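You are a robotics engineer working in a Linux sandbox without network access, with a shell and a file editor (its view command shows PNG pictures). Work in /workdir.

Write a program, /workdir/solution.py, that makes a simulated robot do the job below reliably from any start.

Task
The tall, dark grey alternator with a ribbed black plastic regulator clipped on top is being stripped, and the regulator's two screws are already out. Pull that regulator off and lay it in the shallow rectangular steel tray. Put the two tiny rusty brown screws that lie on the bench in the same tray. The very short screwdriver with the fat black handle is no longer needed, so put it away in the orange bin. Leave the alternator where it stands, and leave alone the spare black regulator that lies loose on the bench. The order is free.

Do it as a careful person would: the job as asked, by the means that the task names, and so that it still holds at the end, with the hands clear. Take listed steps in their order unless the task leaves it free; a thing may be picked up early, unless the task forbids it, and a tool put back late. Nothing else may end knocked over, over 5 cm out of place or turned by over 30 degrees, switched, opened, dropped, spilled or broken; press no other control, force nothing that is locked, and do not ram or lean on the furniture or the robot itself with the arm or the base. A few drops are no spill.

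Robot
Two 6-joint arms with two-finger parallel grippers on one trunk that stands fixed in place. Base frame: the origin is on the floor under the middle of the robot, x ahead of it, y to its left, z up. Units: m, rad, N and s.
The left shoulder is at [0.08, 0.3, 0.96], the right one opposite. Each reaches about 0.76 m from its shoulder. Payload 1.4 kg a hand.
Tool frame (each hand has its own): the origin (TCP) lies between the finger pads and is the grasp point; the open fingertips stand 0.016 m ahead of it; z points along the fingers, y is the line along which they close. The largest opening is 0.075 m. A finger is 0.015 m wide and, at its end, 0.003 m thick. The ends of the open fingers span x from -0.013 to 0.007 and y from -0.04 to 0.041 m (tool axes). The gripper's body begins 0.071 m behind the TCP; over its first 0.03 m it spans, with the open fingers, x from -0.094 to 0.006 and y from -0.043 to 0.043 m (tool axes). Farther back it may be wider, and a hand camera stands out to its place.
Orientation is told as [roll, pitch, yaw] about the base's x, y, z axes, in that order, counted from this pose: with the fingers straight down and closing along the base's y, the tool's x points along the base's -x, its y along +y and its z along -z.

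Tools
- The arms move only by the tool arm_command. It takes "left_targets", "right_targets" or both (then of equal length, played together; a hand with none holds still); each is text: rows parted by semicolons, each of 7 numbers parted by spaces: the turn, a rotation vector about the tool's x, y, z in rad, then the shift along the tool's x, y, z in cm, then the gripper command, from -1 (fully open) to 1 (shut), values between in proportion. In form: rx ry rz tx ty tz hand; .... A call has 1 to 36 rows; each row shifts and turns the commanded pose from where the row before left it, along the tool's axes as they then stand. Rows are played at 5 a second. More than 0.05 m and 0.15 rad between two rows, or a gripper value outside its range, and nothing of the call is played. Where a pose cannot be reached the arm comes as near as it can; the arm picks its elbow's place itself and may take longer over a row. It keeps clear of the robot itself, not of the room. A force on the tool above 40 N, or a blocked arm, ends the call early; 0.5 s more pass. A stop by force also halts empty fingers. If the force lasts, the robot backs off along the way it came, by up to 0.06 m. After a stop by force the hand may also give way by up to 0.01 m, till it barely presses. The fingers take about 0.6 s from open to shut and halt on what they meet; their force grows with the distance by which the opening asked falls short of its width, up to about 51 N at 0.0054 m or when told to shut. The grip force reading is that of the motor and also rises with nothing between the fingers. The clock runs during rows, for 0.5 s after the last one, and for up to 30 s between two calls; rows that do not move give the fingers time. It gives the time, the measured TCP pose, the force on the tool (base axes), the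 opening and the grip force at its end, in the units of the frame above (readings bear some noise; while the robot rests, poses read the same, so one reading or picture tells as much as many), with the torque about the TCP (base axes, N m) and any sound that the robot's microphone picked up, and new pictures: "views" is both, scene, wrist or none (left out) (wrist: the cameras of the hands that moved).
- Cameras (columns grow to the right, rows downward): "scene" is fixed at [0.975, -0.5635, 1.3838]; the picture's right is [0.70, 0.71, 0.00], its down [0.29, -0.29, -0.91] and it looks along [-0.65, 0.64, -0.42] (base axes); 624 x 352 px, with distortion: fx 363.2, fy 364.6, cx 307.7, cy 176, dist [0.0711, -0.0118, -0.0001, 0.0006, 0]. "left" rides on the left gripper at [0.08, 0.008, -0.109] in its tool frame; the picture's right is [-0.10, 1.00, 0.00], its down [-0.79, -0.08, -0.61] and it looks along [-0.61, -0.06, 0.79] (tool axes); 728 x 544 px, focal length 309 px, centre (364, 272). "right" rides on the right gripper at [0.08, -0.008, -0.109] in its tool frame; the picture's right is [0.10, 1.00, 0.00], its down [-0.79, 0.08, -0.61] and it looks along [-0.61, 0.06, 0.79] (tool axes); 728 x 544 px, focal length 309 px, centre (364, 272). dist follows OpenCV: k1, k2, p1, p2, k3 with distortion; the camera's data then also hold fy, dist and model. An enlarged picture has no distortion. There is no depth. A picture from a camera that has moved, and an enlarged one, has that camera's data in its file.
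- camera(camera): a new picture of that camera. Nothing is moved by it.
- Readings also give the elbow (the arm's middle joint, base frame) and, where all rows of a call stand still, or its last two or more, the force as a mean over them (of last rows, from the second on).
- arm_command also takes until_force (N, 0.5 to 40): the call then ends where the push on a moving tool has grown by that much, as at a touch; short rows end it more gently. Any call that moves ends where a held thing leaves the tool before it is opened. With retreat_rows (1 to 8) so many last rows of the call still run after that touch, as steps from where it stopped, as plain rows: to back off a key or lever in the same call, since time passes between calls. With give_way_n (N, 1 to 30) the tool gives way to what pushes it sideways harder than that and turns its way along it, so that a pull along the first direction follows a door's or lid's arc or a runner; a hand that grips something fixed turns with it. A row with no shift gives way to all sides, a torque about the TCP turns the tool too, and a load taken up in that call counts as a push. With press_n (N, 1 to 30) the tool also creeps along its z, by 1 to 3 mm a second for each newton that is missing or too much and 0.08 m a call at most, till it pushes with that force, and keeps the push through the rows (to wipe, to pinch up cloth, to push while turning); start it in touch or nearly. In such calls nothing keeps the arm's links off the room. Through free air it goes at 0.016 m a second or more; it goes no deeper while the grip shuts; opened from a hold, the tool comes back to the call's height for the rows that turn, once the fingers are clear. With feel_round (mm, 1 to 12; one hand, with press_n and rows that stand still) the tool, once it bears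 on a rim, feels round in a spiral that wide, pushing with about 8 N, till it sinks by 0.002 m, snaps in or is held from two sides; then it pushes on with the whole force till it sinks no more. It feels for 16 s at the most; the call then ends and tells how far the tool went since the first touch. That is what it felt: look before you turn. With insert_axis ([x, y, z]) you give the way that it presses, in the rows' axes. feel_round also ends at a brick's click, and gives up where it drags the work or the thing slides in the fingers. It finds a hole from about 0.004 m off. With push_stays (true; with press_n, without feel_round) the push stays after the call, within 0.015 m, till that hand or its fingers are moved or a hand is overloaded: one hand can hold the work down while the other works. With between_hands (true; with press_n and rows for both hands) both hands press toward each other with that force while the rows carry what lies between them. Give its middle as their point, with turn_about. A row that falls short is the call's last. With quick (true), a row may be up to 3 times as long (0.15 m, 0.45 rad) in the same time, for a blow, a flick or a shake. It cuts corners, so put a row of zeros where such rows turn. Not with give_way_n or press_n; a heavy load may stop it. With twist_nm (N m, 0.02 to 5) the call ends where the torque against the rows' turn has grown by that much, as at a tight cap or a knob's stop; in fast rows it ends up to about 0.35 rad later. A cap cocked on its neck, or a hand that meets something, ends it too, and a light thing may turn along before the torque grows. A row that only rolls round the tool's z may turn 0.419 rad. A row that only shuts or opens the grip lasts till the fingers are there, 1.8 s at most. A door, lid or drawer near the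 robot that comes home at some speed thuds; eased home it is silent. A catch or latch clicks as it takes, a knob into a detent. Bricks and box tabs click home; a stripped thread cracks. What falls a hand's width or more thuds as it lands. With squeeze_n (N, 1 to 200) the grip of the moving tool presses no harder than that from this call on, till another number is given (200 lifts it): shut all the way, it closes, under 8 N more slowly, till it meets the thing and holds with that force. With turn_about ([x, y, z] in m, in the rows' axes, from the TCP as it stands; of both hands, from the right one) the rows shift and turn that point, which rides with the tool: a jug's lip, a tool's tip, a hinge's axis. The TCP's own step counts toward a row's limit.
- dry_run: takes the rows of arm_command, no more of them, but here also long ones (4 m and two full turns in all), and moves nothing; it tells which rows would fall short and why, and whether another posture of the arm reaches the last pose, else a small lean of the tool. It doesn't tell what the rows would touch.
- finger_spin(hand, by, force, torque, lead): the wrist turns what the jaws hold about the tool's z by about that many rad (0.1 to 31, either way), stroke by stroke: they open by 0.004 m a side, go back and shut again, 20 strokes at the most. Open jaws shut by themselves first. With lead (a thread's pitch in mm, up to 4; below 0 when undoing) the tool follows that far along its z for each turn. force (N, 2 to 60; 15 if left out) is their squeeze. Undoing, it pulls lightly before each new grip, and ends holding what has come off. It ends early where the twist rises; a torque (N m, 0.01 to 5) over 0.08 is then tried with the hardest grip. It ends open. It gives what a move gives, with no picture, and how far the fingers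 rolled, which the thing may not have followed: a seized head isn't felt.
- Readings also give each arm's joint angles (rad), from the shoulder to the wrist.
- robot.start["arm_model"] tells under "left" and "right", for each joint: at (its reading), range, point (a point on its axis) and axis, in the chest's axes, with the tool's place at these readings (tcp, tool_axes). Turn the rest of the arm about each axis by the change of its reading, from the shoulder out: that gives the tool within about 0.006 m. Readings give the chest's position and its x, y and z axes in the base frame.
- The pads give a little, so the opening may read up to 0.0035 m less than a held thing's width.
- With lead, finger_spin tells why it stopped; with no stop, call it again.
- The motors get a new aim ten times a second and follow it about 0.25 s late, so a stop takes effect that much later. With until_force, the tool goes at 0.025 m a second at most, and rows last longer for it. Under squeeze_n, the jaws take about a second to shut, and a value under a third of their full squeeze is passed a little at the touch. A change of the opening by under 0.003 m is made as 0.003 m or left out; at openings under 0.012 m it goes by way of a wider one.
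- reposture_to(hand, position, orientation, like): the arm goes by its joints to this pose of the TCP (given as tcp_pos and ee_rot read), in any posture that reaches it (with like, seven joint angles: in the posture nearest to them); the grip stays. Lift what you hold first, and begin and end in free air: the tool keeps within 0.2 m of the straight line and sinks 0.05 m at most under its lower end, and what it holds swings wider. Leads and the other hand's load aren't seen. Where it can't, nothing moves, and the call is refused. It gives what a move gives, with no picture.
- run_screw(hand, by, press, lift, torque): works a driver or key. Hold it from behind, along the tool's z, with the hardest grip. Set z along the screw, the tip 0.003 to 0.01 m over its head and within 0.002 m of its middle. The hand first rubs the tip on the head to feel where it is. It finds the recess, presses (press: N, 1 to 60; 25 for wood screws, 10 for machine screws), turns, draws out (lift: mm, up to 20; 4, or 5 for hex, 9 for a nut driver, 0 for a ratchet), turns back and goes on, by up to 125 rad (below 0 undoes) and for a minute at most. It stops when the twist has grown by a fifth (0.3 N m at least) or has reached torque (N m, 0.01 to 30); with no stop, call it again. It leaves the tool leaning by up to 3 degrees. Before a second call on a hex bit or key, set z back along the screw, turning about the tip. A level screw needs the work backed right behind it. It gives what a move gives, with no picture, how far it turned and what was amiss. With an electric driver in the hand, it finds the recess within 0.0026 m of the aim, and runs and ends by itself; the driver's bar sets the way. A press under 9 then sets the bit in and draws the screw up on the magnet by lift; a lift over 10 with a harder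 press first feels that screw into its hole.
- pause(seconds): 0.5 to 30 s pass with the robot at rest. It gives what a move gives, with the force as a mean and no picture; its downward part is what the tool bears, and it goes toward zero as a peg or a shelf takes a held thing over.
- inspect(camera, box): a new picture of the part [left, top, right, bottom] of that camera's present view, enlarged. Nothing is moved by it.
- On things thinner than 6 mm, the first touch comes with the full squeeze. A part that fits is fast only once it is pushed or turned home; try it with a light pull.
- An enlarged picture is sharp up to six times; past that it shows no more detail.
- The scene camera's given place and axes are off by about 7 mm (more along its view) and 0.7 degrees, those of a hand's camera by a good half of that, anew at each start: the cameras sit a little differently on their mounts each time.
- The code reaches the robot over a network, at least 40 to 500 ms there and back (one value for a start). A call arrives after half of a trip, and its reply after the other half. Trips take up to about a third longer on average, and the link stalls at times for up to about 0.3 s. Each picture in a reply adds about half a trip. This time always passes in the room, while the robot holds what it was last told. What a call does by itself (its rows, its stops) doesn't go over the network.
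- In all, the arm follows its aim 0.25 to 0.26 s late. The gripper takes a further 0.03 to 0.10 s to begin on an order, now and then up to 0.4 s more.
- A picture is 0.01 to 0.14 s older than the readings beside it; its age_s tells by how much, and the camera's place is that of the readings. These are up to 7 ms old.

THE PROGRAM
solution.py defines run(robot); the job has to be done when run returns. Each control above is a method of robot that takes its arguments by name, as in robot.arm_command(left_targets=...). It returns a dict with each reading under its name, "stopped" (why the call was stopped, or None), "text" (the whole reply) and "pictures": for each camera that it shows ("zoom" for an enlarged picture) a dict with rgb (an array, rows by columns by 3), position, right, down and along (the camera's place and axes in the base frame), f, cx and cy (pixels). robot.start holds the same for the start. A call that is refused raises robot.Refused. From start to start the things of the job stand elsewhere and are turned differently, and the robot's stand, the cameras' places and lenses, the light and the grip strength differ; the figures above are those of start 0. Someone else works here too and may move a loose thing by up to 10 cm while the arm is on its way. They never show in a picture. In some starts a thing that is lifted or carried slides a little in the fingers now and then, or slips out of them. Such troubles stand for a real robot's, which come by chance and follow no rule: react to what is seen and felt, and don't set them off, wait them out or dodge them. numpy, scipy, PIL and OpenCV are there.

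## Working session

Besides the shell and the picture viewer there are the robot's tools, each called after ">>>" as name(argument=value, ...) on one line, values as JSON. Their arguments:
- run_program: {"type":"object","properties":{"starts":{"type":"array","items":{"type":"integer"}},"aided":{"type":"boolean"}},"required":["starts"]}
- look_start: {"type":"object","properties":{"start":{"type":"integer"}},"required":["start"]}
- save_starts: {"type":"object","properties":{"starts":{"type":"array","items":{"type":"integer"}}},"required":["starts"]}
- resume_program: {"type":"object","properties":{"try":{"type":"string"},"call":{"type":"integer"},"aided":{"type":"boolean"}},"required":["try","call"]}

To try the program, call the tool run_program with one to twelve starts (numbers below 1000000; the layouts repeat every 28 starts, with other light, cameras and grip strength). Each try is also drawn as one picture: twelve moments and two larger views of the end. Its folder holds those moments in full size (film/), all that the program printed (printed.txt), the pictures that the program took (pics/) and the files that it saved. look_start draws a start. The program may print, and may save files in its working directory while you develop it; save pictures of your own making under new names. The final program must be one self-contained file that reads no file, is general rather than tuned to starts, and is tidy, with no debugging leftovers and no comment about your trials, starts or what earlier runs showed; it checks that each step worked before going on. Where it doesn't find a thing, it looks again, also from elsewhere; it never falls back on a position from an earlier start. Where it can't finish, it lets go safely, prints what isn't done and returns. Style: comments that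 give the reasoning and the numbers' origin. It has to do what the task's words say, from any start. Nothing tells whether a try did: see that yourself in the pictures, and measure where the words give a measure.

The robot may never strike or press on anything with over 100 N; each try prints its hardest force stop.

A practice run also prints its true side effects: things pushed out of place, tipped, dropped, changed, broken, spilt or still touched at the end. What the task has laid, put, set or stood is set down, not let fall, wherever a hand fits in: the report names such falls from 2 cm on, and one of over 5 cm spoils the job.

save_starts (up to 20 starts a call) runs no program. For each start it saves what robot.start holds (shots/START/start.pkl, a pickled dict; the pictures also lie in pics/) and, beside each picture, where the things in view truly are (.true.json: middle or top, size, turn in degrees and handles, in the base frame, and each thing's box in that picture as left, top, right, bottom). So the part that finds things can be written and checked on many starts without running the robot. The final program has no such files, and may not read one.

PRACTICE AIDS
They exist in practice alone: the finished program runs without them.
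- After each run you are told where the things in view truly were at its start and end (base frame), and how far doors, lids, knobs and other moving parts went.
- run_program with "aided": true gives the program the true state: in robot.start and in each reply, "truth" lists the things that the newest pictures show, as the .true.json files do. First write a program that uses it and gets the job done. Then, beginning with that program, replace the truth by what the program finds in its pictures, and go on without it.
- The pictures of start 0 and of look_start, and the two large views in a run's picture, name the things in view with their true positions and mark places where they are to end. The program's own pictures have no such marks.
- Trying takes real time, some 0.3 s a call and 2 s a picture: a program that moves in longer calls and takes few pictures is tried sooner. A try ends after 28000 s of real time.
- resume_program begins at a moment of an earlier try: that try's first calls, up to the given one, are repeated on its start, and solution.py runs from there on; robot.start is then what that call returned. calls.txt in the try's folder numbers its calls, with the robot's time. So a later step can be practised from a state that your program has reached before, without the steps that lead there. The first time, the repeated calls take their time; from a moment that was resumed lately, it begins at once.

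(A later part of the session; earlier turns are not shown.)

```bash
cd /workdir && cat src/a_geometry.py src/b_views.py src/c_hand.py
```

```text
import heapq
import itertools

import cv2
import numpy as np
from scipy.optimize import least_squares
from scipy.sparse import coo_matrix
from scipy.sparse.csgraph import connected_components
from scipy.spatial.transform import Rotation

MM = 0.001
DEG = np.pi / 180
UP = np.array([0.0, 0.0, 1.0])
FINGERS_DOWN = np.diag([-1.0, 1.0, -1.0])  # the tool's axes at roll = pitch = yaw = 0


class Trouble(Exception):
    """A step did not work; the text says what was seen or felt."""


# ---------------------------------------------------------------- geometry

def turn(vector):
    return cv2.Rodrigues(np.asarray(vector, float))[0]


def turn_vector(matrix):
    return Rotation.from_matrix(matrix).as_rotvec()


def nearest_rotation(columns):
    return Rotation.from_matrix(np.array(columns, float).T).as_matrix()


def unit(vectors):
    return vectors / (np.linalg.norm(vectors, axis=-1, keepdims=True) + 1e-12)


def distance(a, b):
    return float(np.linalg.norm(np.subtract(a, b)))


def wrap(angle, period=2 * np.pi):
    return (angle + period / 2) % period - period / 2


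def tool_axes(stance):
    """A stance is [x, y, z, heading, lean]: the fingertips' middle, with the fingers leaning from
    straight down toward a heading. They close level, across it."""
    return turn([0, 0, stance[3]]) @ turn([0, -stance[4], 0]) @ FINGERS_DOWN


def raised(stance, height):
    return stance + np.r_[0, 0, height, 0, 0]


def backed_off(stance, way):
    return stance - np.r_[way * tool_axes(stance)[:, 2], 0, 0]


def placed(points, poses):
    """Points (n, 3) of a thing at each pose [x, y, z, yaw] of (..., 4): gives (..., n, 3)."""
    poses = np.asarray(poses, float)[..., None, :]
    c, s = np.cos(poses[..., 3]), np.sin(poses[..., 3])
    x, y, z = np.asarray(points, float).reshape(-1, 3).T
    return np.stack([c * x - s * y, s * x + c * y, z + 0 * c], -1) + poses[..., :3]


def in_frame(points, pose):
    """The reverse of placed, for one pose."""
    return (np.asarray(points) - pose[:3]) @ turn([0, 0, pose[3]])


def grid(*axes):
    return np.array(list(itertools.product(*axes)), float)


def wedge(first, last):
    """Corners of a block between two level rectangles, each (x from, to, y from, to, z)."""
    return np.array([grid(end[:2], end[2:4], end[4:]) for end in (first, last)]).reshape(8, 3)


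def filled(corners, spacing):
    """Points all over a wedge's faces."""
    block = corners.reshape(2, 2, 2, 3)
    lengths = [np.linalg.norm(np.diff(block, axis=i), axis=-1).max() for i in range(3)]
    shares = grid(*[np.linspace(0, 1, 2 + int(length / spacing)) for length in lengths])
    u, v, w = (np.c_[1 - s, s] for s in shares[(shares % 1 == 0).any(1)].T)
    return np.einsum("ni,nj,nk,ijkc->nc", u, v, w, block)


def climb(score, start, steps, rounds=4):
    """Pattern search for the top of score, which rates many candidates at once."""
    best = np.array(start, float)
    moves = np.unique(grid(*[(-s, 0, s) for s in steps]), axis=0)
    for _ in range(rounds):
        for _ in range(6):
            rating = score(best + moves)
            move = moves[rating.argmax()]
            best = best + move
            if not move.any():
                break
        moves = moves / 2
    return best, float(rating.max())


class Kinematics:
    """An arm's joint chain as robot.start describes it."""

    def __init__(self, model, chest):
        self.joints = [i for i, (low, high) in enumerate(model["range"]) if high > low]
        self.home = np.array(model["at"])[self.joints]
        self.limits = np.array(model["range"])[self.joints]
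        self.points = np.array(model["point"])[self.joints] + chest
        self.axes = unit(np.array(model["axis"])[self.joints])
        self.tcp = np.array(model["tcp"]) + chest
        self.tool = nearest_rotation(model["tool_axes"])
        self.shoulder = self.points[0]

    def forward(self, angles):
        """The TCP, the tool's axes, and a point and the axis of each joint."""
        axes, shift, pivots, spins = np.eye(3), np.zeros(3), [], []
        for point, axis, change in zip(self.points, self.axes, angles - self.home):
            pivots.append(axes @ point + shift)
            spins.append(axes @ axis)
            axes = axes @ turn(axis * change)
            shift = pivots[-1] - axes @ point
        return axes @ self.tcp + shift, axes @ self.tool, np.array(pivots), np.array(spins)

    def inverse(self, position, axes, angles, zeros=0):
        """Joint angles for a pose by damped Newton steps, or None if it is out of reach."""
        lever = 0.2  # about the hand's length: weighs radians against metres
        for _ in range(30):
            tcp, tool, pivots, spins = self.forward(angles)
            miss = np.r_[position - tcp, lever * turn_vector(axes @ tool.T)]
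            if np.linalg.norm(miss) < 0.1 * MM:
                return angles
            jacobian = np.c_[np.cross(spins, tcp - pivots), lever * spins].T
            step = jacobian.T @ np.linalg.solve(jacobian @ jacobian.T + 2e-5 * np.eye(6), miss)
            step *= min(1, 0.4 / np.abs(step).max())
            angles = np.clip(angles + step - zeros, *(self.limits + [0.03, -0.03]).T) + zeros
        return None


# ---------------------------------------------------------------- pictures

def edge_field(grey, blur):
    """Edge direction as a doubled-angle vector of length 0..1, so light-to-dark and dark-to-light
    count alike and clutter averages to zero. On the logarithm, black parts show their edges too."""
    smooth = cv2.GaussianBlur(np.log(grey + 25), (0, 0), blur)
    gx, gy = (cv2.Sobel(smooth, cv2.CV_32F, *d) * blur / 8 for d in ((1, 0), (0, 1)))
    size = np.hypot(gx, gy) + 1e-6
    weight = 1 / (size * (size + 0.06))  # half weight at a step of about 15 %
    return np.dstack([(gx * gx - gy * gy) * weight, 2 * gx * gy * weight])


def sample(image, pixels):
    flat = pixels.reshape(-1, 1, 2).astype(np.float32)
    parts = [cv2.remap(image, flat[i:i + 30000], None, cv2.INTER_LINEAR)  # remap's size limit
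             for i in range(0, len(flat), 30000)]
    return np.concatenate(parts).reshape(pixels.shape[:-1] + image.shape[2:])


class View:
    """A hand camera's picture and where it was taken from."""

    def __init__(self, picture, axes, place):
        self.rgb = np.ascontiguousarray(picture["rgb"][..., :3])
        self.grey = self.rgb.mean(2, dtype=np.float32)
        self.axes, self.place, self.focal = axes, place, picture["f"]
        self.centre = np.array([picture["cx"], picture["cy"]]) - 0.5  # pixel i spans i..i+1
        self.clear = np.ones(self.grey.shape, np.float32)
        self.fields = {}

    def hide(self, points):
        """Leave out what a convex block in front of the camera covers."""
        outline = cv2.convexHull(np.clip(self.pixels(points), -9999, 9999).astype(np.int32))
        cv2.fillConvexPoly(self.clear, outline, 0)
        cv2.polylines(self.clear, [outline], True, 0, 9)
        self.fields.clear()

    def pixels(self, points):
        local = (points - self.place) @ self.axes
        return local[..., :2] / np.maximum(local[..., 2:], 0.01) * self.focal + self.centre

    def rays(self, pixels):
        flat = (np.asarray(pixels, float) - self.centre) / self.focal
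        return unit(np.concatenate([flat, np.ones_like(flat[..., :1])], -1) @ self.axes.T)

    def sees(self, points):
        return sample(self.clear, self.pixels(points))

    def field(self, blur):
        if blur not in self.fields:
            self.fields[blur] = edge_field(self.grey, blur) * self.clear[..., None]
        return self.fields[blur]

    def edge_match(self, points, tangents, blur):
        """For each model point: 1 on a strong edge that runs its way, -1 on one across it."""
        pixels = self.pixels(points)
        du, dv = np.moveaxis(unit(self.pixels(points + 0.1 * MM * tangents) - pixels), -1, 0)
        field = sample(self.field(blur), pixels)
        return field[..., 0] * (dv * dv - du * du) - field[..., 1] * 2 * du * dv


class Outline:
    """Edges of a model as evenly spaced points with their directions."""

    def __init__(self, lines, spacing):
        points, tangents = [], []
        for line in map(np.array, lines):
            for a, b in zip(line[:-1], line[1:]):
                count = max(1, round(distance(a, b) / spacing))
                points += [a + (b - a) * (i + 0.5) / count for i in range(count)]
                tangents += [unit(b - a)] * count
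        self.points, self.tangents = np.array(points), np.array(tangents)

    def match(self, views, poses, blur):
        """Mean edge match of the model at each pose, over the points that the views see."""
        points = placed(self.points, poses)
        tangents = placed(self.tangents, np.asarray(poses) * [0, 0, 0, 1])
        total = sum(v.edge_match(points, tangents, blur).sum(-1) for v in views)
        seen = sum(v.sees(points).sum(-1) for v in views)
        return total / np.maximum(seen, 0.7 * len(self.points))


# ---------------------------------------------------------------- hands

# What the motors cannot read, as hand pictures showed it: the links sag by so many rad per metre
# of the hand's lever, and trail the motors by a little play.
SAG = np.array([0, 0.029, 0.004, 0.047, 0.013, 0.021])
PLAY = np.array([0.14, 0.04, 0.02, 0, 0.09, 0.04]) * DEG
WIDEST = 0.075
# The fingertips' middle, and the edges of an open finger that its camera sees (tool axes).
TIP = np.array([0.002, 0, 0.016])
FINGER_EDGES = [
    [(7, 38.2, 14.7), (7, 39.3, 14.7), (7, 41.4, 5), (7, 43.4, -8), (7, 47.5, -20),
     (7, 54.1, -35), (7, 60.2, -50)],
    [(-3, 37.5, 16), (-8, 36.9, 8), (-12.9, 36.5, 0), (-20.4, 36.3, -12), (-28.4, 36.4, -25)]]


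def gripper_blocks(opening):
    """In tool axes: two fingers and the body behind them, as the task and the pictures give them."""
    half = opening / 2 / MM
    finger = wedge((-3, 7, half, half + 3, 16), (-60, 7, half, half + 29, -56))
    wide = max(43, half + 29)
    body = wedge((-80, 7, -wide, wide, -56), (-94, 7, -wide, wide, -71))
    case = wedge((-94, 7, -wide, wide, -71), (-94, 7, -wide, wide, -105))
    return [block * MM for block in (finger, finger * [1, -1, 1], body, case)]


def gripper_points(opening):
    """The whole hand from its fingertips, with the wrist and the camera on its stalk."""
    behind = [wedge((-80, 15, -45, 45, -105), (-60, 30, -45, 45, -200)) * MM,
              wedge((7, 92, -22, 22, -98), (7, 102, -22, 22, -135)) * MM]
    return np.concatenate([filled(block, 0.007) for block in gripper_blocks(opening)[:2]]
                          + [filled(block, 0.015) for block in gripper_blocks(opening)[2:] + behind]) - TIP


class Reading:
    """One arm's readings at one moment."""

    def __init__(self, reply, side, chain, before=None):
        self.position = np.array(reply[side + "_tcp_pos"], float)
        self.axes = Rotation.from_euler("xyz", reply[side + "_ee_rot"]).as_matrix() @ FINGERS_DOWN
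        self.opening = reply[side + "_opening"]
        self.force = np.array(reply[side + "_ft_force"], float)
        # The pose reads steadier than the joints do, so the angles are refined from it.
        told = np.array(reply[side + "_joint angles"], float)[chain.joints]
        refined = chain.inverse(self.position, self.axes, told)
        self.angles = told if refined is None else refined
        self.slack = np.zeros(6) if before is None else np.clip(
            before.slack - (self.angles - before.angles), -PLAY, PLAY)


class Hand:
    """An arm with its gripper and camera. Poses are true ones, as far as it is calibrated."""

    def __init__(self, robot, side):
        self.robot, self.side = robot, side
        self.chain = Kinematics(robot.start["arm_model"][side], robot.start["chest position"])
        self.errors = np.zeros(12)  # joint zeros, the arm's foot, the camera's turn on its mount
        self.mount_shift = np.zeros(3)
        self.reading = Reading(robot.start, side, self.chain)
        self.aim = self.reading.position, self.reading.axes
        self.grip = 1 - 2 * min(self.reading.opening / WIDEST, 1)

    def bend(self, angles):
        tcp, _, pivots, spins = self.chain.forward(angles)
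        weight_at = (tcp + 2 * pivots[4]) / 3
        return self.errors[:6] + SAG * (np.cross(weight_at - pivots, -UP) * spins).sum(1)

    def true_pose(self, reading):
        read = self.chain.forward(reading.angles)
        true = self.chain.forward(reading.angles + self.bend(reading.angles) + reading.slack)
        return (reading.position + true[0] - read[0] + self.errors[6:9],
                true[1] @ read[1].T @ reading.axes)

    @property
    def stance(self):
        position, axes = self.true_pose(self.reading)
        heading = np.arctan2(-axes[0, 1], axes[1, 1])
        lean = np.arctan2(axes[:2, 2] @ [np.cos(heading), np.sin(heading)], -axes[2, 2])
        return np.r_[position + axes @ TIP, heading, lean]

    def camera_pose(self, picture, reading):
        """The mount's turn is taken about the fingertips, since the camera sees where they are."""
        position, axes = self.true_pose(reading)
        given_axes, given_place = self.given_mount(picture, reading)
        twist = turn(self.errors[9:])
        place = TIP + twist @ (given_place + self.mount_shift - TIP)
        return axes @ twist @ given_axes, position + axes @ place

    @staticmethod
    def given_mount(picture, reading):
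        axes = nearest_rotation([picture["right"], picture["down"], picture["along"]])
        return reading.axes.T @ axes, reading.axes.T @ (picture["position"] - reading.position)

    def view(self, picture, reading):
        view = View(picture, *self.camera_pose(picture, reading))
        position, axes = self.true_pose(reading)
        for block in gripper_blocks(reading.opening):
            view.hide(position + block @ axes.T)
        return view

    def find_fingers(self, shots):
        """Shift the camera on its mount till the open fingers' model lies on their edges, which
        are the only ones to stay put from picture to picture."""
        lines = [np.array(line) * MM * [1, side, 1] for line in FINGER_EDGES for side in (1, -1)]
        fingers = Outline(lines, 1.5 * MM)
        views = [View(picture, *self.given_mount(picture, reading)) for picture, reading in shots]
        span = np.arange(-12, 12.1, 1.5) * MM  # three times the stated error of the mount
        trials = grid(span, span, span, [0])
        best = trials[fingers.match(views[:3], trials, 2).argmax()]
        best, rating = climb(lambda p: fingers.match(views, p, 1), best, [0.8 * MM] * 3 + [0])
        self.mount_shift = -best[:3]
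        return rating

    def motor_pose(self, stance):
        """The pose as the motors would read it with the hand truly in this stance, if in reach."""
        axes = tool_axes(stance)
        angles = self.chain.inverse(stance[:3] - axes @ TIP - self.errors[6:9], axes,
                                    self.reading.angles, self.errors[:6])
        return None if angles is None else self.chain.forward(angles - self.bend(angles))[:2]

    def reaches(self, stance):
        """With room to spare, as the arm gives up a little before it is fully stretched."""
        outward = unit(backed_off(stance, 0.2)[:3] - self.chain.shoulder)
        return self.motor_pose(stance + np.r_[0.015 * outward, 0, 0]) is not None

    def send(self, position, axes, speed, rest=0, **options):
        """Play straight rows from the commanded pose to this one; returns the reply."""
        (start, now), rows = self.aim, []
        spin = turn_vector(now.T @ axes)
        count = int(np.ceil(max(distance(position, start) / (0.2 * speed),
                                np.linalg.norm(spin) / 0.1, 1)))
        count = min(count, 36 - rest)
        for _ in range(count):
            rows.append([*spin / count, *100 * now.T @ (position - start) / count, self.grip])
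            now = now @ turn(spin / count)
        rows += [[0] * 6 + [self.grip]] * rest
        text = "; ".join(" ".join(f"{value:.5f}" for value in row) for row in rows)
        reply = self.robot.arm_command(**{self.side + "_targets": text, "views": "none", **options})
        self.reading = Reading(reply, self.side, self.chain, self.reading)
        self.aim = position, axes
        if reply["stopped"]: log("STOPPED", reply["text"])
        # A stop or a row out of reach leaves the command where the arm got to.
        if reply["stopped"] or distance(position, self.reading.position) > 0.02:
            self.aim = self.reading.position, self.reading.axes
        return reply

    def move(self, stance, speed=0.12, **options):
        target = self.motor_pose(stance)
        if target is None:
            raise Trouble(f"the {self.side} arm does not reach {np.round(stance[:3], 3)}")
        return self.send(*target, speed, **options)

    def creep(self, stance, tolerance=MM):
        """Friction leaves the arm up to 5 mm off: command it further by what is missing. The arm
        is as stiff as 1 N a mm, so with the command 9 mm ahead at most, it meets things gently."""
        still = 0
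        for _ in range(8):
            before = self.stance[:3]
            miss = stance[:3] - before
            log('   creep', miss * 1e3, (self.aim[0] - self.reading.position) * 1e3, self.reading.force)
            if np.abs(miss).max() < tolerance or still == 2:
                break
            lead = np.clip(self.aim[0] + 0.9 * miss - self.reading.position, -0.009, 0.009)
            self.send(self.reading.position + lead, self.aim[1], 0.025)
            still = still + 1 if distance(before, self.stance[:3]) < 0.3 * MM else 0
        return stance[:3] - self.stance[:3]

    def set_opening(self, opening, **options):
        self.grip = 1 - 2 * opening / WIDEST
        return self.send(*self.aim, 0.02, rest=3, **options)

    def look(self):
        picture = self.robot.camera(camera=self.side)["pictures"][self.side]
        return self.view(picture, self.reading)

    def zoom(self, view, point, radius):
        """An enlarged picture of what lies round a point that the last view shows."""
        middle = view.pixels(np.asarray(point, float))
        size = np.array(view.grey.shape[::-1])
        half = np.clip(view.focal * radius / distance(point, view.place), 50, 250) * size / size[1]
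        middle = np.clip(middle, half, size - half)
        box = [int(edge) for edge in np.r_[middle - half, middle + half]]
        picture = self.robot.inspect(camera=self.side, box=box)["pictures"]["zoom"]
        return self.view(picture, self.reading)
```

```bash
cd /workdir && cat src/d_calibration.py src/e_survey.py src/f_charts.py src/g_things.py
```

```text
# ---------------------------------------------------------------- calibration

def features(view):
    """Camera rays to a picture's distinctive spots, and how each spot looks."""
    mask = cv2.erode(view.clear.astype(np.uint8), np.ones((15, 15), np.uint8))
    sift = cv2.SIFT_create(2500, contrastThreshold=0.02)
    keys, looks = sift.detectAndCompute(view.grey.astype(np.uint8), mask)
    pixels = np.array([key.pt for key in keys]) - 0.25  # SIFT's doubled picture shifts them
    return view.rays(pixels) @ view.axes, np.sqrt(looks / looks.sum(1, keepdims=True))


def shared_spots(first, second, focal):
    """Index pairs of the spots that look alike in two pictures and fit one camera motion."""
    likeness = first[1] @ second[1].T
    rows = np.arange(len(likeness))
    two = np.argpartition(-likeness, 1, axis=1)[:, :2]
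    gaps = np.sqrt(np.maximum(2 - 2 * likeness[rows[:, None], two], 0))
    sure = (gaps[:, 0] < 0.75 * gaps[:, 1]) & (likeness.argmax(0)[two[:, 0]] == rows)
    pairs = np.c_[rows, two[:, 0]][sure]
    if len(pairs) >= 20:
        a, b = first[0][pairs[:, 0]], second[0][pairs[:, 1]]
        _, fits = cv2.findEssentialMat(a[:, :2] / a[:, 2:], b[:, :2] / b[:, 2:], np.eye(3),
                                       cv2.RANSAC, 0.999, 1 / focal)
        if fits is not None and fits.sum() >= 16:
            return pairs[fits.ravel() > 0]
    return pairs[:0]


def sightings(views):
    """Every sighting of a spot that several pictures show: picture, camera ray, spot's number."""
    spots = [features(view) for view in views]
    counts = [len(rays) for rays, _ in spots]
    first = np.r_[0, np.cumsum(counts)]
    links = np.concatenate([shared_spots(spots[i], spots[j], views[i].focal) + first[[i, j]]
                            for i, j in itertools.combinations(range(len(views)), 2)
                            if distance(views[i].place, views[j].place) < 0.35])
    graph = coo_matrix((np.ones(len(links)), links.T), shape=(first[-1],) * 2)
    spot = connected_components(graph, directed=False)[1]
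    return np.repeat(np.arange(len(views)), counts), np.concatenate([s[0] for s in spots]), spot


def meeting_points(places, rays, spot):
    """For each spot, the point nearest to all its rays."""
    across = np.eye(3) - rays[:, :, None] * rays[:, None, :]
    terms = np.concatenate([across, across @ places[:, :, None]], 2).reshape(-1, 12)
    sums = np.stack([np.bincount(spot, term) for term in terms.T], 1).reshape(-1, 3, 4)
    return np.linalg.solve(sums[..., :3] + 1e-9 * np.eye(3), sums[..., 3:])[..., 0]


def on_bench(points, band):
    """The bench is the height at which most stains and other spots within reach lie."""
    near = (np.linalg.norm(points[:, :2], axis=1) < 0.85) & (np.abs(points[:, 2] - 0.8) < 0.25)
    heights = points[near, 2]
    crowd = (np.abs(heights[:, None] - heights) < band).sum(1)
    return near & (np.abs(points[:, 2] - heights[crowd.argmax()]) < 1.5 * band)


def calibrate(hands, shots):
    """Find both arms' errors from pictures of the bench, and return the spots that lie on it.

    The readings are degrees off, but in a way that a few constants explain. These are chosen so
    that all rays to a spot meet. shots: (hand, picture, reading)."""
    views = [hand.view(picture, reading) for hand, picture, reading in shots]
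    all_shot, all_rays, all_spot = sightings(views)
    # The errors' usual sizes; the wrist's pitch carries most of the stated 2 to 6 degrees.
    usual = np.tile(np.r_[np.array([1, 1, 1, 4, 1, 1]) * DEG, [0.015] * 3, [0.3 * DEG] * 3], 2)

    def reconstruct(errors, chosen):
        for hand, part in zip(hands, np.split(errors * usual, 2)):
            hand.errors = part
        axes, places = map(np.array, zip(*[h.camera_pose(p, r) for h, p, r in shots]))
        shot, spot = all_shot[chosen], np.unique(all_spot[chosen], return_inverse=True)[1]
        rays = (axes[shot] @ all_rays[chosen][:, :, None])[..., 0]
        points = meeting_points(places[shot], rays, spot)
        return points, (unit(points[spot] - places[shot]) - rays) * views[0].focal, rays, spot

    def residuals(errors, chosen, tolerance):
        misfit = reconstruct(errors, chosen)[1].ravel() / tolerance
        # Pictures cannot tell where both arms stand as a whole; on the whole the TCPs read true.
        drift = np.mean([hand.true_pose(r)[0] - r.position for hand, _, r in shots], 0)
        return np.r_[np.sign(misfit) * np.sqrt(np.log1p(misfit ** 2)), 5 * errors, drift / MM]

    errors, several = np.zeros(24), np.flatnonzero(np.bincount(all_spot)[all_spot] > 1)
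    for tolerance in (8, 2, 0.7, 0.7):  # pixels; wrong matches count ever less
        points, misses, rays, spot = reconstruct(errors, several)
        mean_ray = np.stack([np.bincount(spot, r) / np.bincount(spot) for r in rays.T], 1)
        wide = np.linalg.norm(mean_ray, axis=1) < np.cos(3.5 * DEG)  # else its depth is vague
        wrong = np.bincount(spot, np.linalg.norm(misses, axis=1) > 4 * tolerance) > 0
        good = wide & ~wrong
        if good.sum() < 150:
            raise Trouble("the hand cameras' pictures have too little in common to calibrate on")
        chosen = several[good[spot]]
        errors = least_squares(residuals, errors, args=(chosen, tolerance), max_nfev=6).x
    points, misses, _, _ = reconstruct(errors, chosen)
    log('calibrated', len(points), '%.2f' % np.median(np.linalg.norm(misses, axis=1)))
    return points[on_bench(points, MM)]


# ---------------------------------------------------------------- survey

# Fingertip poses of the right hand (x, y, height over the shoulder, heading, lean) from which its
# camera covers the bench within reach; the left one's are mirrored. They differ in every joint,
# which the calibration needs, and stay above the alternator's top.
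SURVEY = [(0.35, -0.30, 0.11, 0, 22), (0.44, -0.22, 0.11, -10, 32), (0.35, -0.17, 0.10, 15, 18),
          (0.46, -0.10, 0.11, 20, 36), (0.35, -0.08, 0.10, 50, 22), (0.41, -0.02, 0.11, 20, 36),
          (0.30, 0.00, 0.10, 30, 24)]


def survey(hand):
    """Pictures from all survey poses; the hand ends where it began them."""
    mirror = 1 if hand.side == "right" else -1
    shots = []
    for x, y, rise, heading, lean in SURVEY + SURVEY[:1]:
        stance = np.r_[x, y * mirror, hand.chain.points[1, 2] + rise, heading * mirror * DEG, lean * DEG]
        last = len(shots) == len(SURVEY)
        reply = hand.move(stance, rest=1, views="none" if last else "wrist")
        if not last:
            shots.append((reply["pictures"][hand.side], hand.reading))
    return shots



# ---------------------------------------------------------------- charts

class Chart:
    """A level rectangle of the room as a picture: rows go along x, columns along y."""

    def __init__(self, low, high, step):
        self.step = step
        self.xy = np.stack(np.meshgrid(np.arange(low[0], high[0], step),
                                       np.arange(low[1], high[1], step), indexing="ij"), -1)

    @classmethod
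    def around(cls, middle, radius, step):
        return cls(middle[:2] - radius, middle[:2] + radius, step)

    def colours(self, views, z):
        """What each view shows of this level, and where it shows it: what lies at this very height
        comes out at the same place in all of them."""
        points, colours, seen = np.dstack([self.xy, np.full(self.xy.shape[:2], z)]), [], []
        for view in views:
            offsets = points - view.place
            near = (offsets @ view.axes[:, 2] > 0.03) & (np.linalg.norm(offsets, axis=-1) < 0.46)
            blur = max(0.3, 0.4 * self.step * view.focal / 0.25)  # against aliasing
            colours.append(sample(cv2.GaussianBlur(view.rgb, (0, 0), blur), view.pixels(points)))
            seen.append((view.sees(points) > 0.5) & near)
        return np.array(colours, np.float32), np.array(seen)

    def edges(self, views, z):
        """The views' mean edge field at this level; edges at other heights wash out."""
        colours, seen = self.colours(views, z)
        seen = np.array([cv2.erode(s.astype(np.float32), np.ones((5, 5))) for s in seen])[..., None]
        fields = np.array([edge_field(colour.mean(2), 0.7) for colour in colours])
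        return cv2.GaussianBlur((fields * seen).sum(0) / (seen.sum(0) + 0.5), (0, 0), 0.7)

    def correlate(self, image, points, weights):
        """The weighted sum of the image over a pattern of points, laid at every place."""
        cells = np.round(points[:, :2] / self.step).astype(int)
        reach = np.abs(cells).max()
        kernel = np.zeros((2 * reach + 1,) * 2, np.float32)
        np.add.at(kernel, tuple(cells.T + reach), weights)
        return cv2.filter2D(np.ascontiguousarray(image, np.float32), -1, kernel,
                            borderType=cv2.BORDER_CONSTANT)

    def peaks(self, rating, count, apart):
        """Row and column of the highest places that are the best within this distance."""
        window = np.ones((2 * round(apart / self.step) + 1,) * 2)
        cells = np.argwhere((rating == cv2.dilate(rating, window)) & (rating > 0))
        return cells[np.argsort(-rating[tuple(cells.T)])[:count]]

    def best_poses(self, rate, yaws, z, count):
        """The best few poses [x, y, z, yaw]; rate(yaw) rates all places at that yaw."""
        rating, best_yaw = np.zeros((2,) + self.xy.shape[:2], np.float32)
        for yaw in yaws:
            new = rate(yaw)
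            best_yaw[new > rating] = yaw
            rating = np.maximum(rating, new)
        return [np.r_[self.xy[i, j], z, best_yaw[i, j]] for i, j in self.peaks(rating, count, 0.01)]


# ---------------------------------------------------------------- the things of the job
# Shapes are in mm, as measured in calibrated hand pictures. A pose is [x, y, z, yaw].

def mirrored(half):
    return list(half) + [(x, -y, z) for x, y, z in half[::-1]]


def arc(x, y, z, radius, first, last):
    return [(x + radius * np.cos(a), y + radius * np.sin(a), z)
            for a in np.linspace(first, last, 1 + int((last - first) / 15)) * DEG]


def rim(length, width, corner):
    x, y = length / 2 - corner, width / 2 - corner
    loop = mirrored(arc(x, y, 0, corner, 0, 90) + arc(-x, y, 0, corner, 90, 180))
    return loop + loop[:1]


def showing(views, pose):
    """The nearest few views that have this place in sight."""
    spots = pose[:3] + grid((-0.03, 0, 0.03), (-0.03, 0, 0.03), (0,))
    views = [view for view in views if view.sees(spots).mean() > 0.3]
    return sorted(views, key=lambda v: distance(v.place, pose[:3]) - v.sees(spots).mean())[:5]


def colour_at(views, points):
    """The usual colour that the views show at these points."""
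    seen = [sample(v.rgb, v.pixels(points))[v.sees(points) > 0.5] for v in views]
    return np.median(np.concatenate(seen + [[(128, 128, 128)]]), 0)


class Thing:
    """Found in two steps: a sweep over all places and yaws, then a fit of the best few."""
    posts = ()  # upright cylinders that it takes up: x, y, radius, bottom and top over the bench

    def find(self, views, chart, bench, last=None):
        """The pose at which the thing is seen, or None."""
        guesses = self.sweep(views, chart, bench + self.height) + ([] if last is None else [last])
        fits = [self.fit(showing(views, pose), pose) for pose in guesses if showing(views, pose)]
        self.debug = sorted(fits, key=lambda fit: -fit[1])
        log('  find', self.name, len(views), ' | '.join('%.2f %s %.1f' % (r, p[:3] * 1e3, p[3] / DEG) for p, r in self.debug[:3]))
        pose, rating = max(fits, key=lambda fit: fit[1], default=(None, 0))
        return pose if rating > self.least_rating else None


class EdgedThing(Thing):
    """A thing that is known by its edges and by a colour."""
    least_rating = 0.15

    def __init__(self, name, lines, spacing, height, period, has_colour, height_step=0):
        self.outline = Outline([np.array(line) * MM for line in lines], spacing)
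        self.name, self.height, self.period = name, height, period
        self.has_colour, self.height_step = has_colour, height_step

    def sweep(self, views, chart, z):
        levels = np.round(self.outline.points[:, 2] / 0.006) * 0.006
        levels[np.abs(self.outline.tangents[:, 2]) > 0.5] = -1  # upright edges fit no level
        fields = {level: chart.edges(views, z + level) for level in set(levels[levels >= 0])}

        def rate(yaw):
            points = placed(self.outline.points, [0, 0, 0, yaw])
            tx, ty, _ = placed(self.outline.tangents, [0, 0, 0, yaw]).T
            weights = np.array([tx * tx - ty * ty, -2 * tx * ty])
            return sum(chart.correlate(field[..., i], points[levels == level],
                                       weights[i, levels == level])
                       for level, field in fields.items() for i in (0, 1))

        poses = chart.best_poses(rate, np.arange(0, self.period, 4 * DEG), z, 30)
        return [pose for pose in poses if self.has_colour(showing(views, pose), pose)][:5]

    def fit(self, views, pose):
        """The nearest pose whose edges lie on those in the pictures, and how well they do."""
        steps = np.array([2 * MM, 2 * MM, self.height_step, 2 * DEG])
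        for blur in (2, 1):
            pose, rating = climb(lambda poses: self.outline.match(views, poses, blur), pose, steps, 3)
            steps = steps / 2
        # Stripes and clutter match just as well a little to the side; the thing itself does not.
        aside = pose + placed(grid((-0.007, 0.007), (-0.007, 0.007), (0,)), pose * [0, 0, 0, 1]) @ np.eye(3, 4)
        return pose, rating - max(0, self.outline.match(views, aside, 1).mean())


def is_grey(views, pose):
    colour = colour_at(views, placed(grid((-50, 0, 50), (-30, 0, 30), (0,)) * MM, pose))
    return colour.min() > 0.65 * colour.max()


def is_orange(views, pose):
    red, green, blue = colour_at(views, placed(grid((-60, 0, 60), (-30, 0, 30), (0,)) * MM, pose))
    return red > 2 * blue and green > 1.3 * blue and green > 0.3 * red


def is_on_dark_body(views, pose):
    """The regulator is black and the alternator's body, under its cap, dark grey."""
    body = placed(grid((14, 44, 74), (-30, 0, 30), (-100, -70, -40)) * MM, pose)
    own = placed(grid((-20, -10, 44), (-5, 5), (0,)) * MM, pose)
    return all(c.max() < 130 and np.ptp(c) < 30 for c in (colour_at(views, body), colour_at(views, own)))


class Container(EdgedThing):
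    """Known by the outer and the inner edge of its rim."""

    def __init__(self, name, length, width, height, wall, corner, has_colour):
        rims = [rim(length - 2 * d, width - 2 * d, max(0, corner - d)) for d in (0, wall)]
        super().__init__(name, rims, 4 * MM, height * MM, np.pi, has_colour)
        self.size = np.array([length, width]) * MM


TRAY = Container("tray", 149, 100, 21, 2, 10, is_grey)
BIN = Container("bin", 170, 100, 70, 3, 0, is_orange)
FLOOR = 0.003  # of both, over the bench
# The regulator's origin is on its body's top, where that is widest; x points to its round cap.
# It is sought at the alternator's height, where the spare one on the bench cannot match.
REGULATOR = EdgedThing(
    "regulator",
    [mirrored([(14, 12, 0), (14, 19.3, 0), (0, 21, 0), (-15.3, 11.8, 0), (-15.3, 9.3, 0),
               (-28, 9.3, 0)]),  # body and socket
     mirrored([(-28, 9.3, 0), (-28, 9.3, -10.5)]),  # the socket's mouth
     mirrored([(11.5, 12, 0.9), (-6.5, 12, 0.9)]),  # the ribbed plate
     arc(44.5, 0, 11.8, 14, 0, 360)]
    + [[(18, y, 6.8), (30, y, 6.8)] for y in (-6.6, -3.8, 3.8, 6.6)],  # two metal strips
    1.5 * MM, 0.141, 2 * np.pi, is_on_dark_body, height_step=1.5 * MM)


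class Screwdriver(Thing):
    """Known by its handle, a black lump on the pale bench. The origin is the handle's middle, and
    x points to the blade."""
    name, height, least_rating = "screwdriver", 0.016, 0.45
    # Rounded cross-sections along the handle: x, half the width, half the height.
    corners = np.array([(x, w * np.sign(np.cos(a)) * abs(np.cos(a)) ** 0.85,
                         h * np.sign(np.sin(a)) * abs(np.sin(a)) ** 0.85)
                        for x, w, h in ((-31, 8, 9), (-27, 13, 15), (22, 13, 15), (36, 6, 6))
                        for a in np.arange(0, 360, 22.5) * DEG]) * MM

    def sweep(self, views, chart, z):
        # Inside the handle every view sees black; beside it some view sees the bench.
        colours, seen = chart.colours(views, z)
        light = np.where(seen.any(0), (np.log(colours.max(3) + 25) * seen).max(0), np.log(125))
        inside = grid(np.arange(-26, 27, 4), (-10, -5, 0, 5, 10), (0,)) * MM
        outside = Outline([np.array(rim(92, 50, 24)) * MM], 3 * MM).points

        def rate(yaw):
            return sum(chart.correlate(light, placed(points, [0, 0, 0, yaw]), sign / len(points))
                       for points, sign in ((outside, 1), (inside, -1)))

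        return chart.best_poses(rate, np.arange(0, np.pi, 8 * DEG), z, 5)

    def contrast(self, views, pose, width):
        """At points all round the silhouette: 1 where it is far darker inside than outside."""
        steps = []
        for view in views:
            hull = cv2.convexHull(view.pixels(placed(self.corners, pose)).astype(np.float32))[:, 0]
            hull = np.r_[hull, hull[:1]]
            run = np.r_[0, np.cumsum(np.linalg.norm(np.diff(hull, axis=0), axis=1))]
            loop = np.stack([np.interp(np.arange(60) / 60 * run[-1], run, c) for c in hull.T], 1)
            outward = unit(np.roll(loop, -1, 0) - np.roll(loop, 1, 0)) @ [[0, -1], [1, 0]]
            gaps = width * view.focal / distance(view.place, pose[:3]) * np.array([0.3, 0.65, 1])
            out, inner = (np.log(sample(view.grey, loop + s * gaps[:, None, None] * outward) + 25)
                          for s in (1, -1))
            steps += list(np.tanh(2 * (out - inner)).mean(0)[sample(view.clear, loop) > 0.5])
        return np.pad(steps, (0, max(0, 45 - len(steps))))  # a glimpse of it does not count in full

    def fit(self, views, pose):
        # From some sides it is hidden, or stands against other black things.
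        views, fits = sorted(views, key=lambda v: -self.contrast([v], pose, 8 * MM).mean())[:2], []
        for flip in (0, np.pi):
            best = pose + [0, 0, 0, flip]
            for width in (6 * MM, 3 * MM):
                best, rating = climb(
                    lambda poses: np.array([self.contrast(views, p, width).mean() for p in poses]),
                    best, [width / 2, width / 2, 0, width / 0.08], 2)
            fits.append((rating, best))
        pose = max(fits, key=lambda fit: fit[0])[1]
        # Other black things fill a part of this outline; only the handle has no weak stretch.
        return pose, max(np.sort(self.contrast([v], pose, 6 * MM))[:20].mean() for v in views)


SCREWDRIVER = Screwdriver()
SCREW_HEIGHT = 0.008  # of the middle of what shows of a screw that stands on its shank


def rustiness(colours, step):
    """1 where a chart shows a screw's colour: against the bench round it, darker by a half, and
    with red over green over blue by some 6 % each. Leads, bin and copper are far more vivid."""
    around = cv2.medianBlur(colours.astype(np.uint8), 2 * round(0.016 / step) + 1)
    change = np.log(cv2.GaussianBlur(colours, (0, 0), 1.2 * MM / step) + 8) - np.log(around + 8.0)
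    red, yellow = change[..., 0] - change[..., 1], change[..., 1] - change[..., 2]
    plain = np.ptp(around, axis=2) < 0.35 * around.max(2)
    return (np.clip(np.minimum(red, 1.3 * yellow) / 0.04, 0, 1) * (red + yellow < 0.4) * plain
            * np.clip(-change.mean(2) / 0.22, 0, 1))


def find_screws(views, chart, bench):
    """Middles of the screw-sized rusty spots, the clearest first."""
    colours, seen = chart.colours(views, bench + SCREW_HEIGHT)
    for colour, shown in zip(colours, seen):  # the black fingers are no background
        colour[~shown] = np.median(colour[shown], 0) if shown.any() else 0
    rust = sum(rustiness(c, chart.step) * s for c, s in zip(colours, seen)) / np.maximum(seen.sum(0), min(len(views), 4))
    ring = np.array(arc(0, 0, 0, 13, 0, 345)) * MM
    rating = cv2.GaussianBlur(rust.astype(np.float32), (0, 0), 2.5 * MM / chart.step)
    rating -= 2 * chart.correlate(rust, ring, 1 / len(ring))
    cells = chart.peaks(rating, 6, 0.008)
    log('  screws', len(views), ' | '.join('%.2f %s' % (rating[i, j], chart.xy[i, j] * 1e3) for i, j in cells[:4]))
    find_screws.debug = [(chart.xy[i, j], rating[i, j], seen[:, i, j].sum()) for i, j in cells]
    return [np.r_[chart.xy[i, j], bench + SCREW_HEIGHT, 0] for i, j in cells if rating[i, j] > 0.35]
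```

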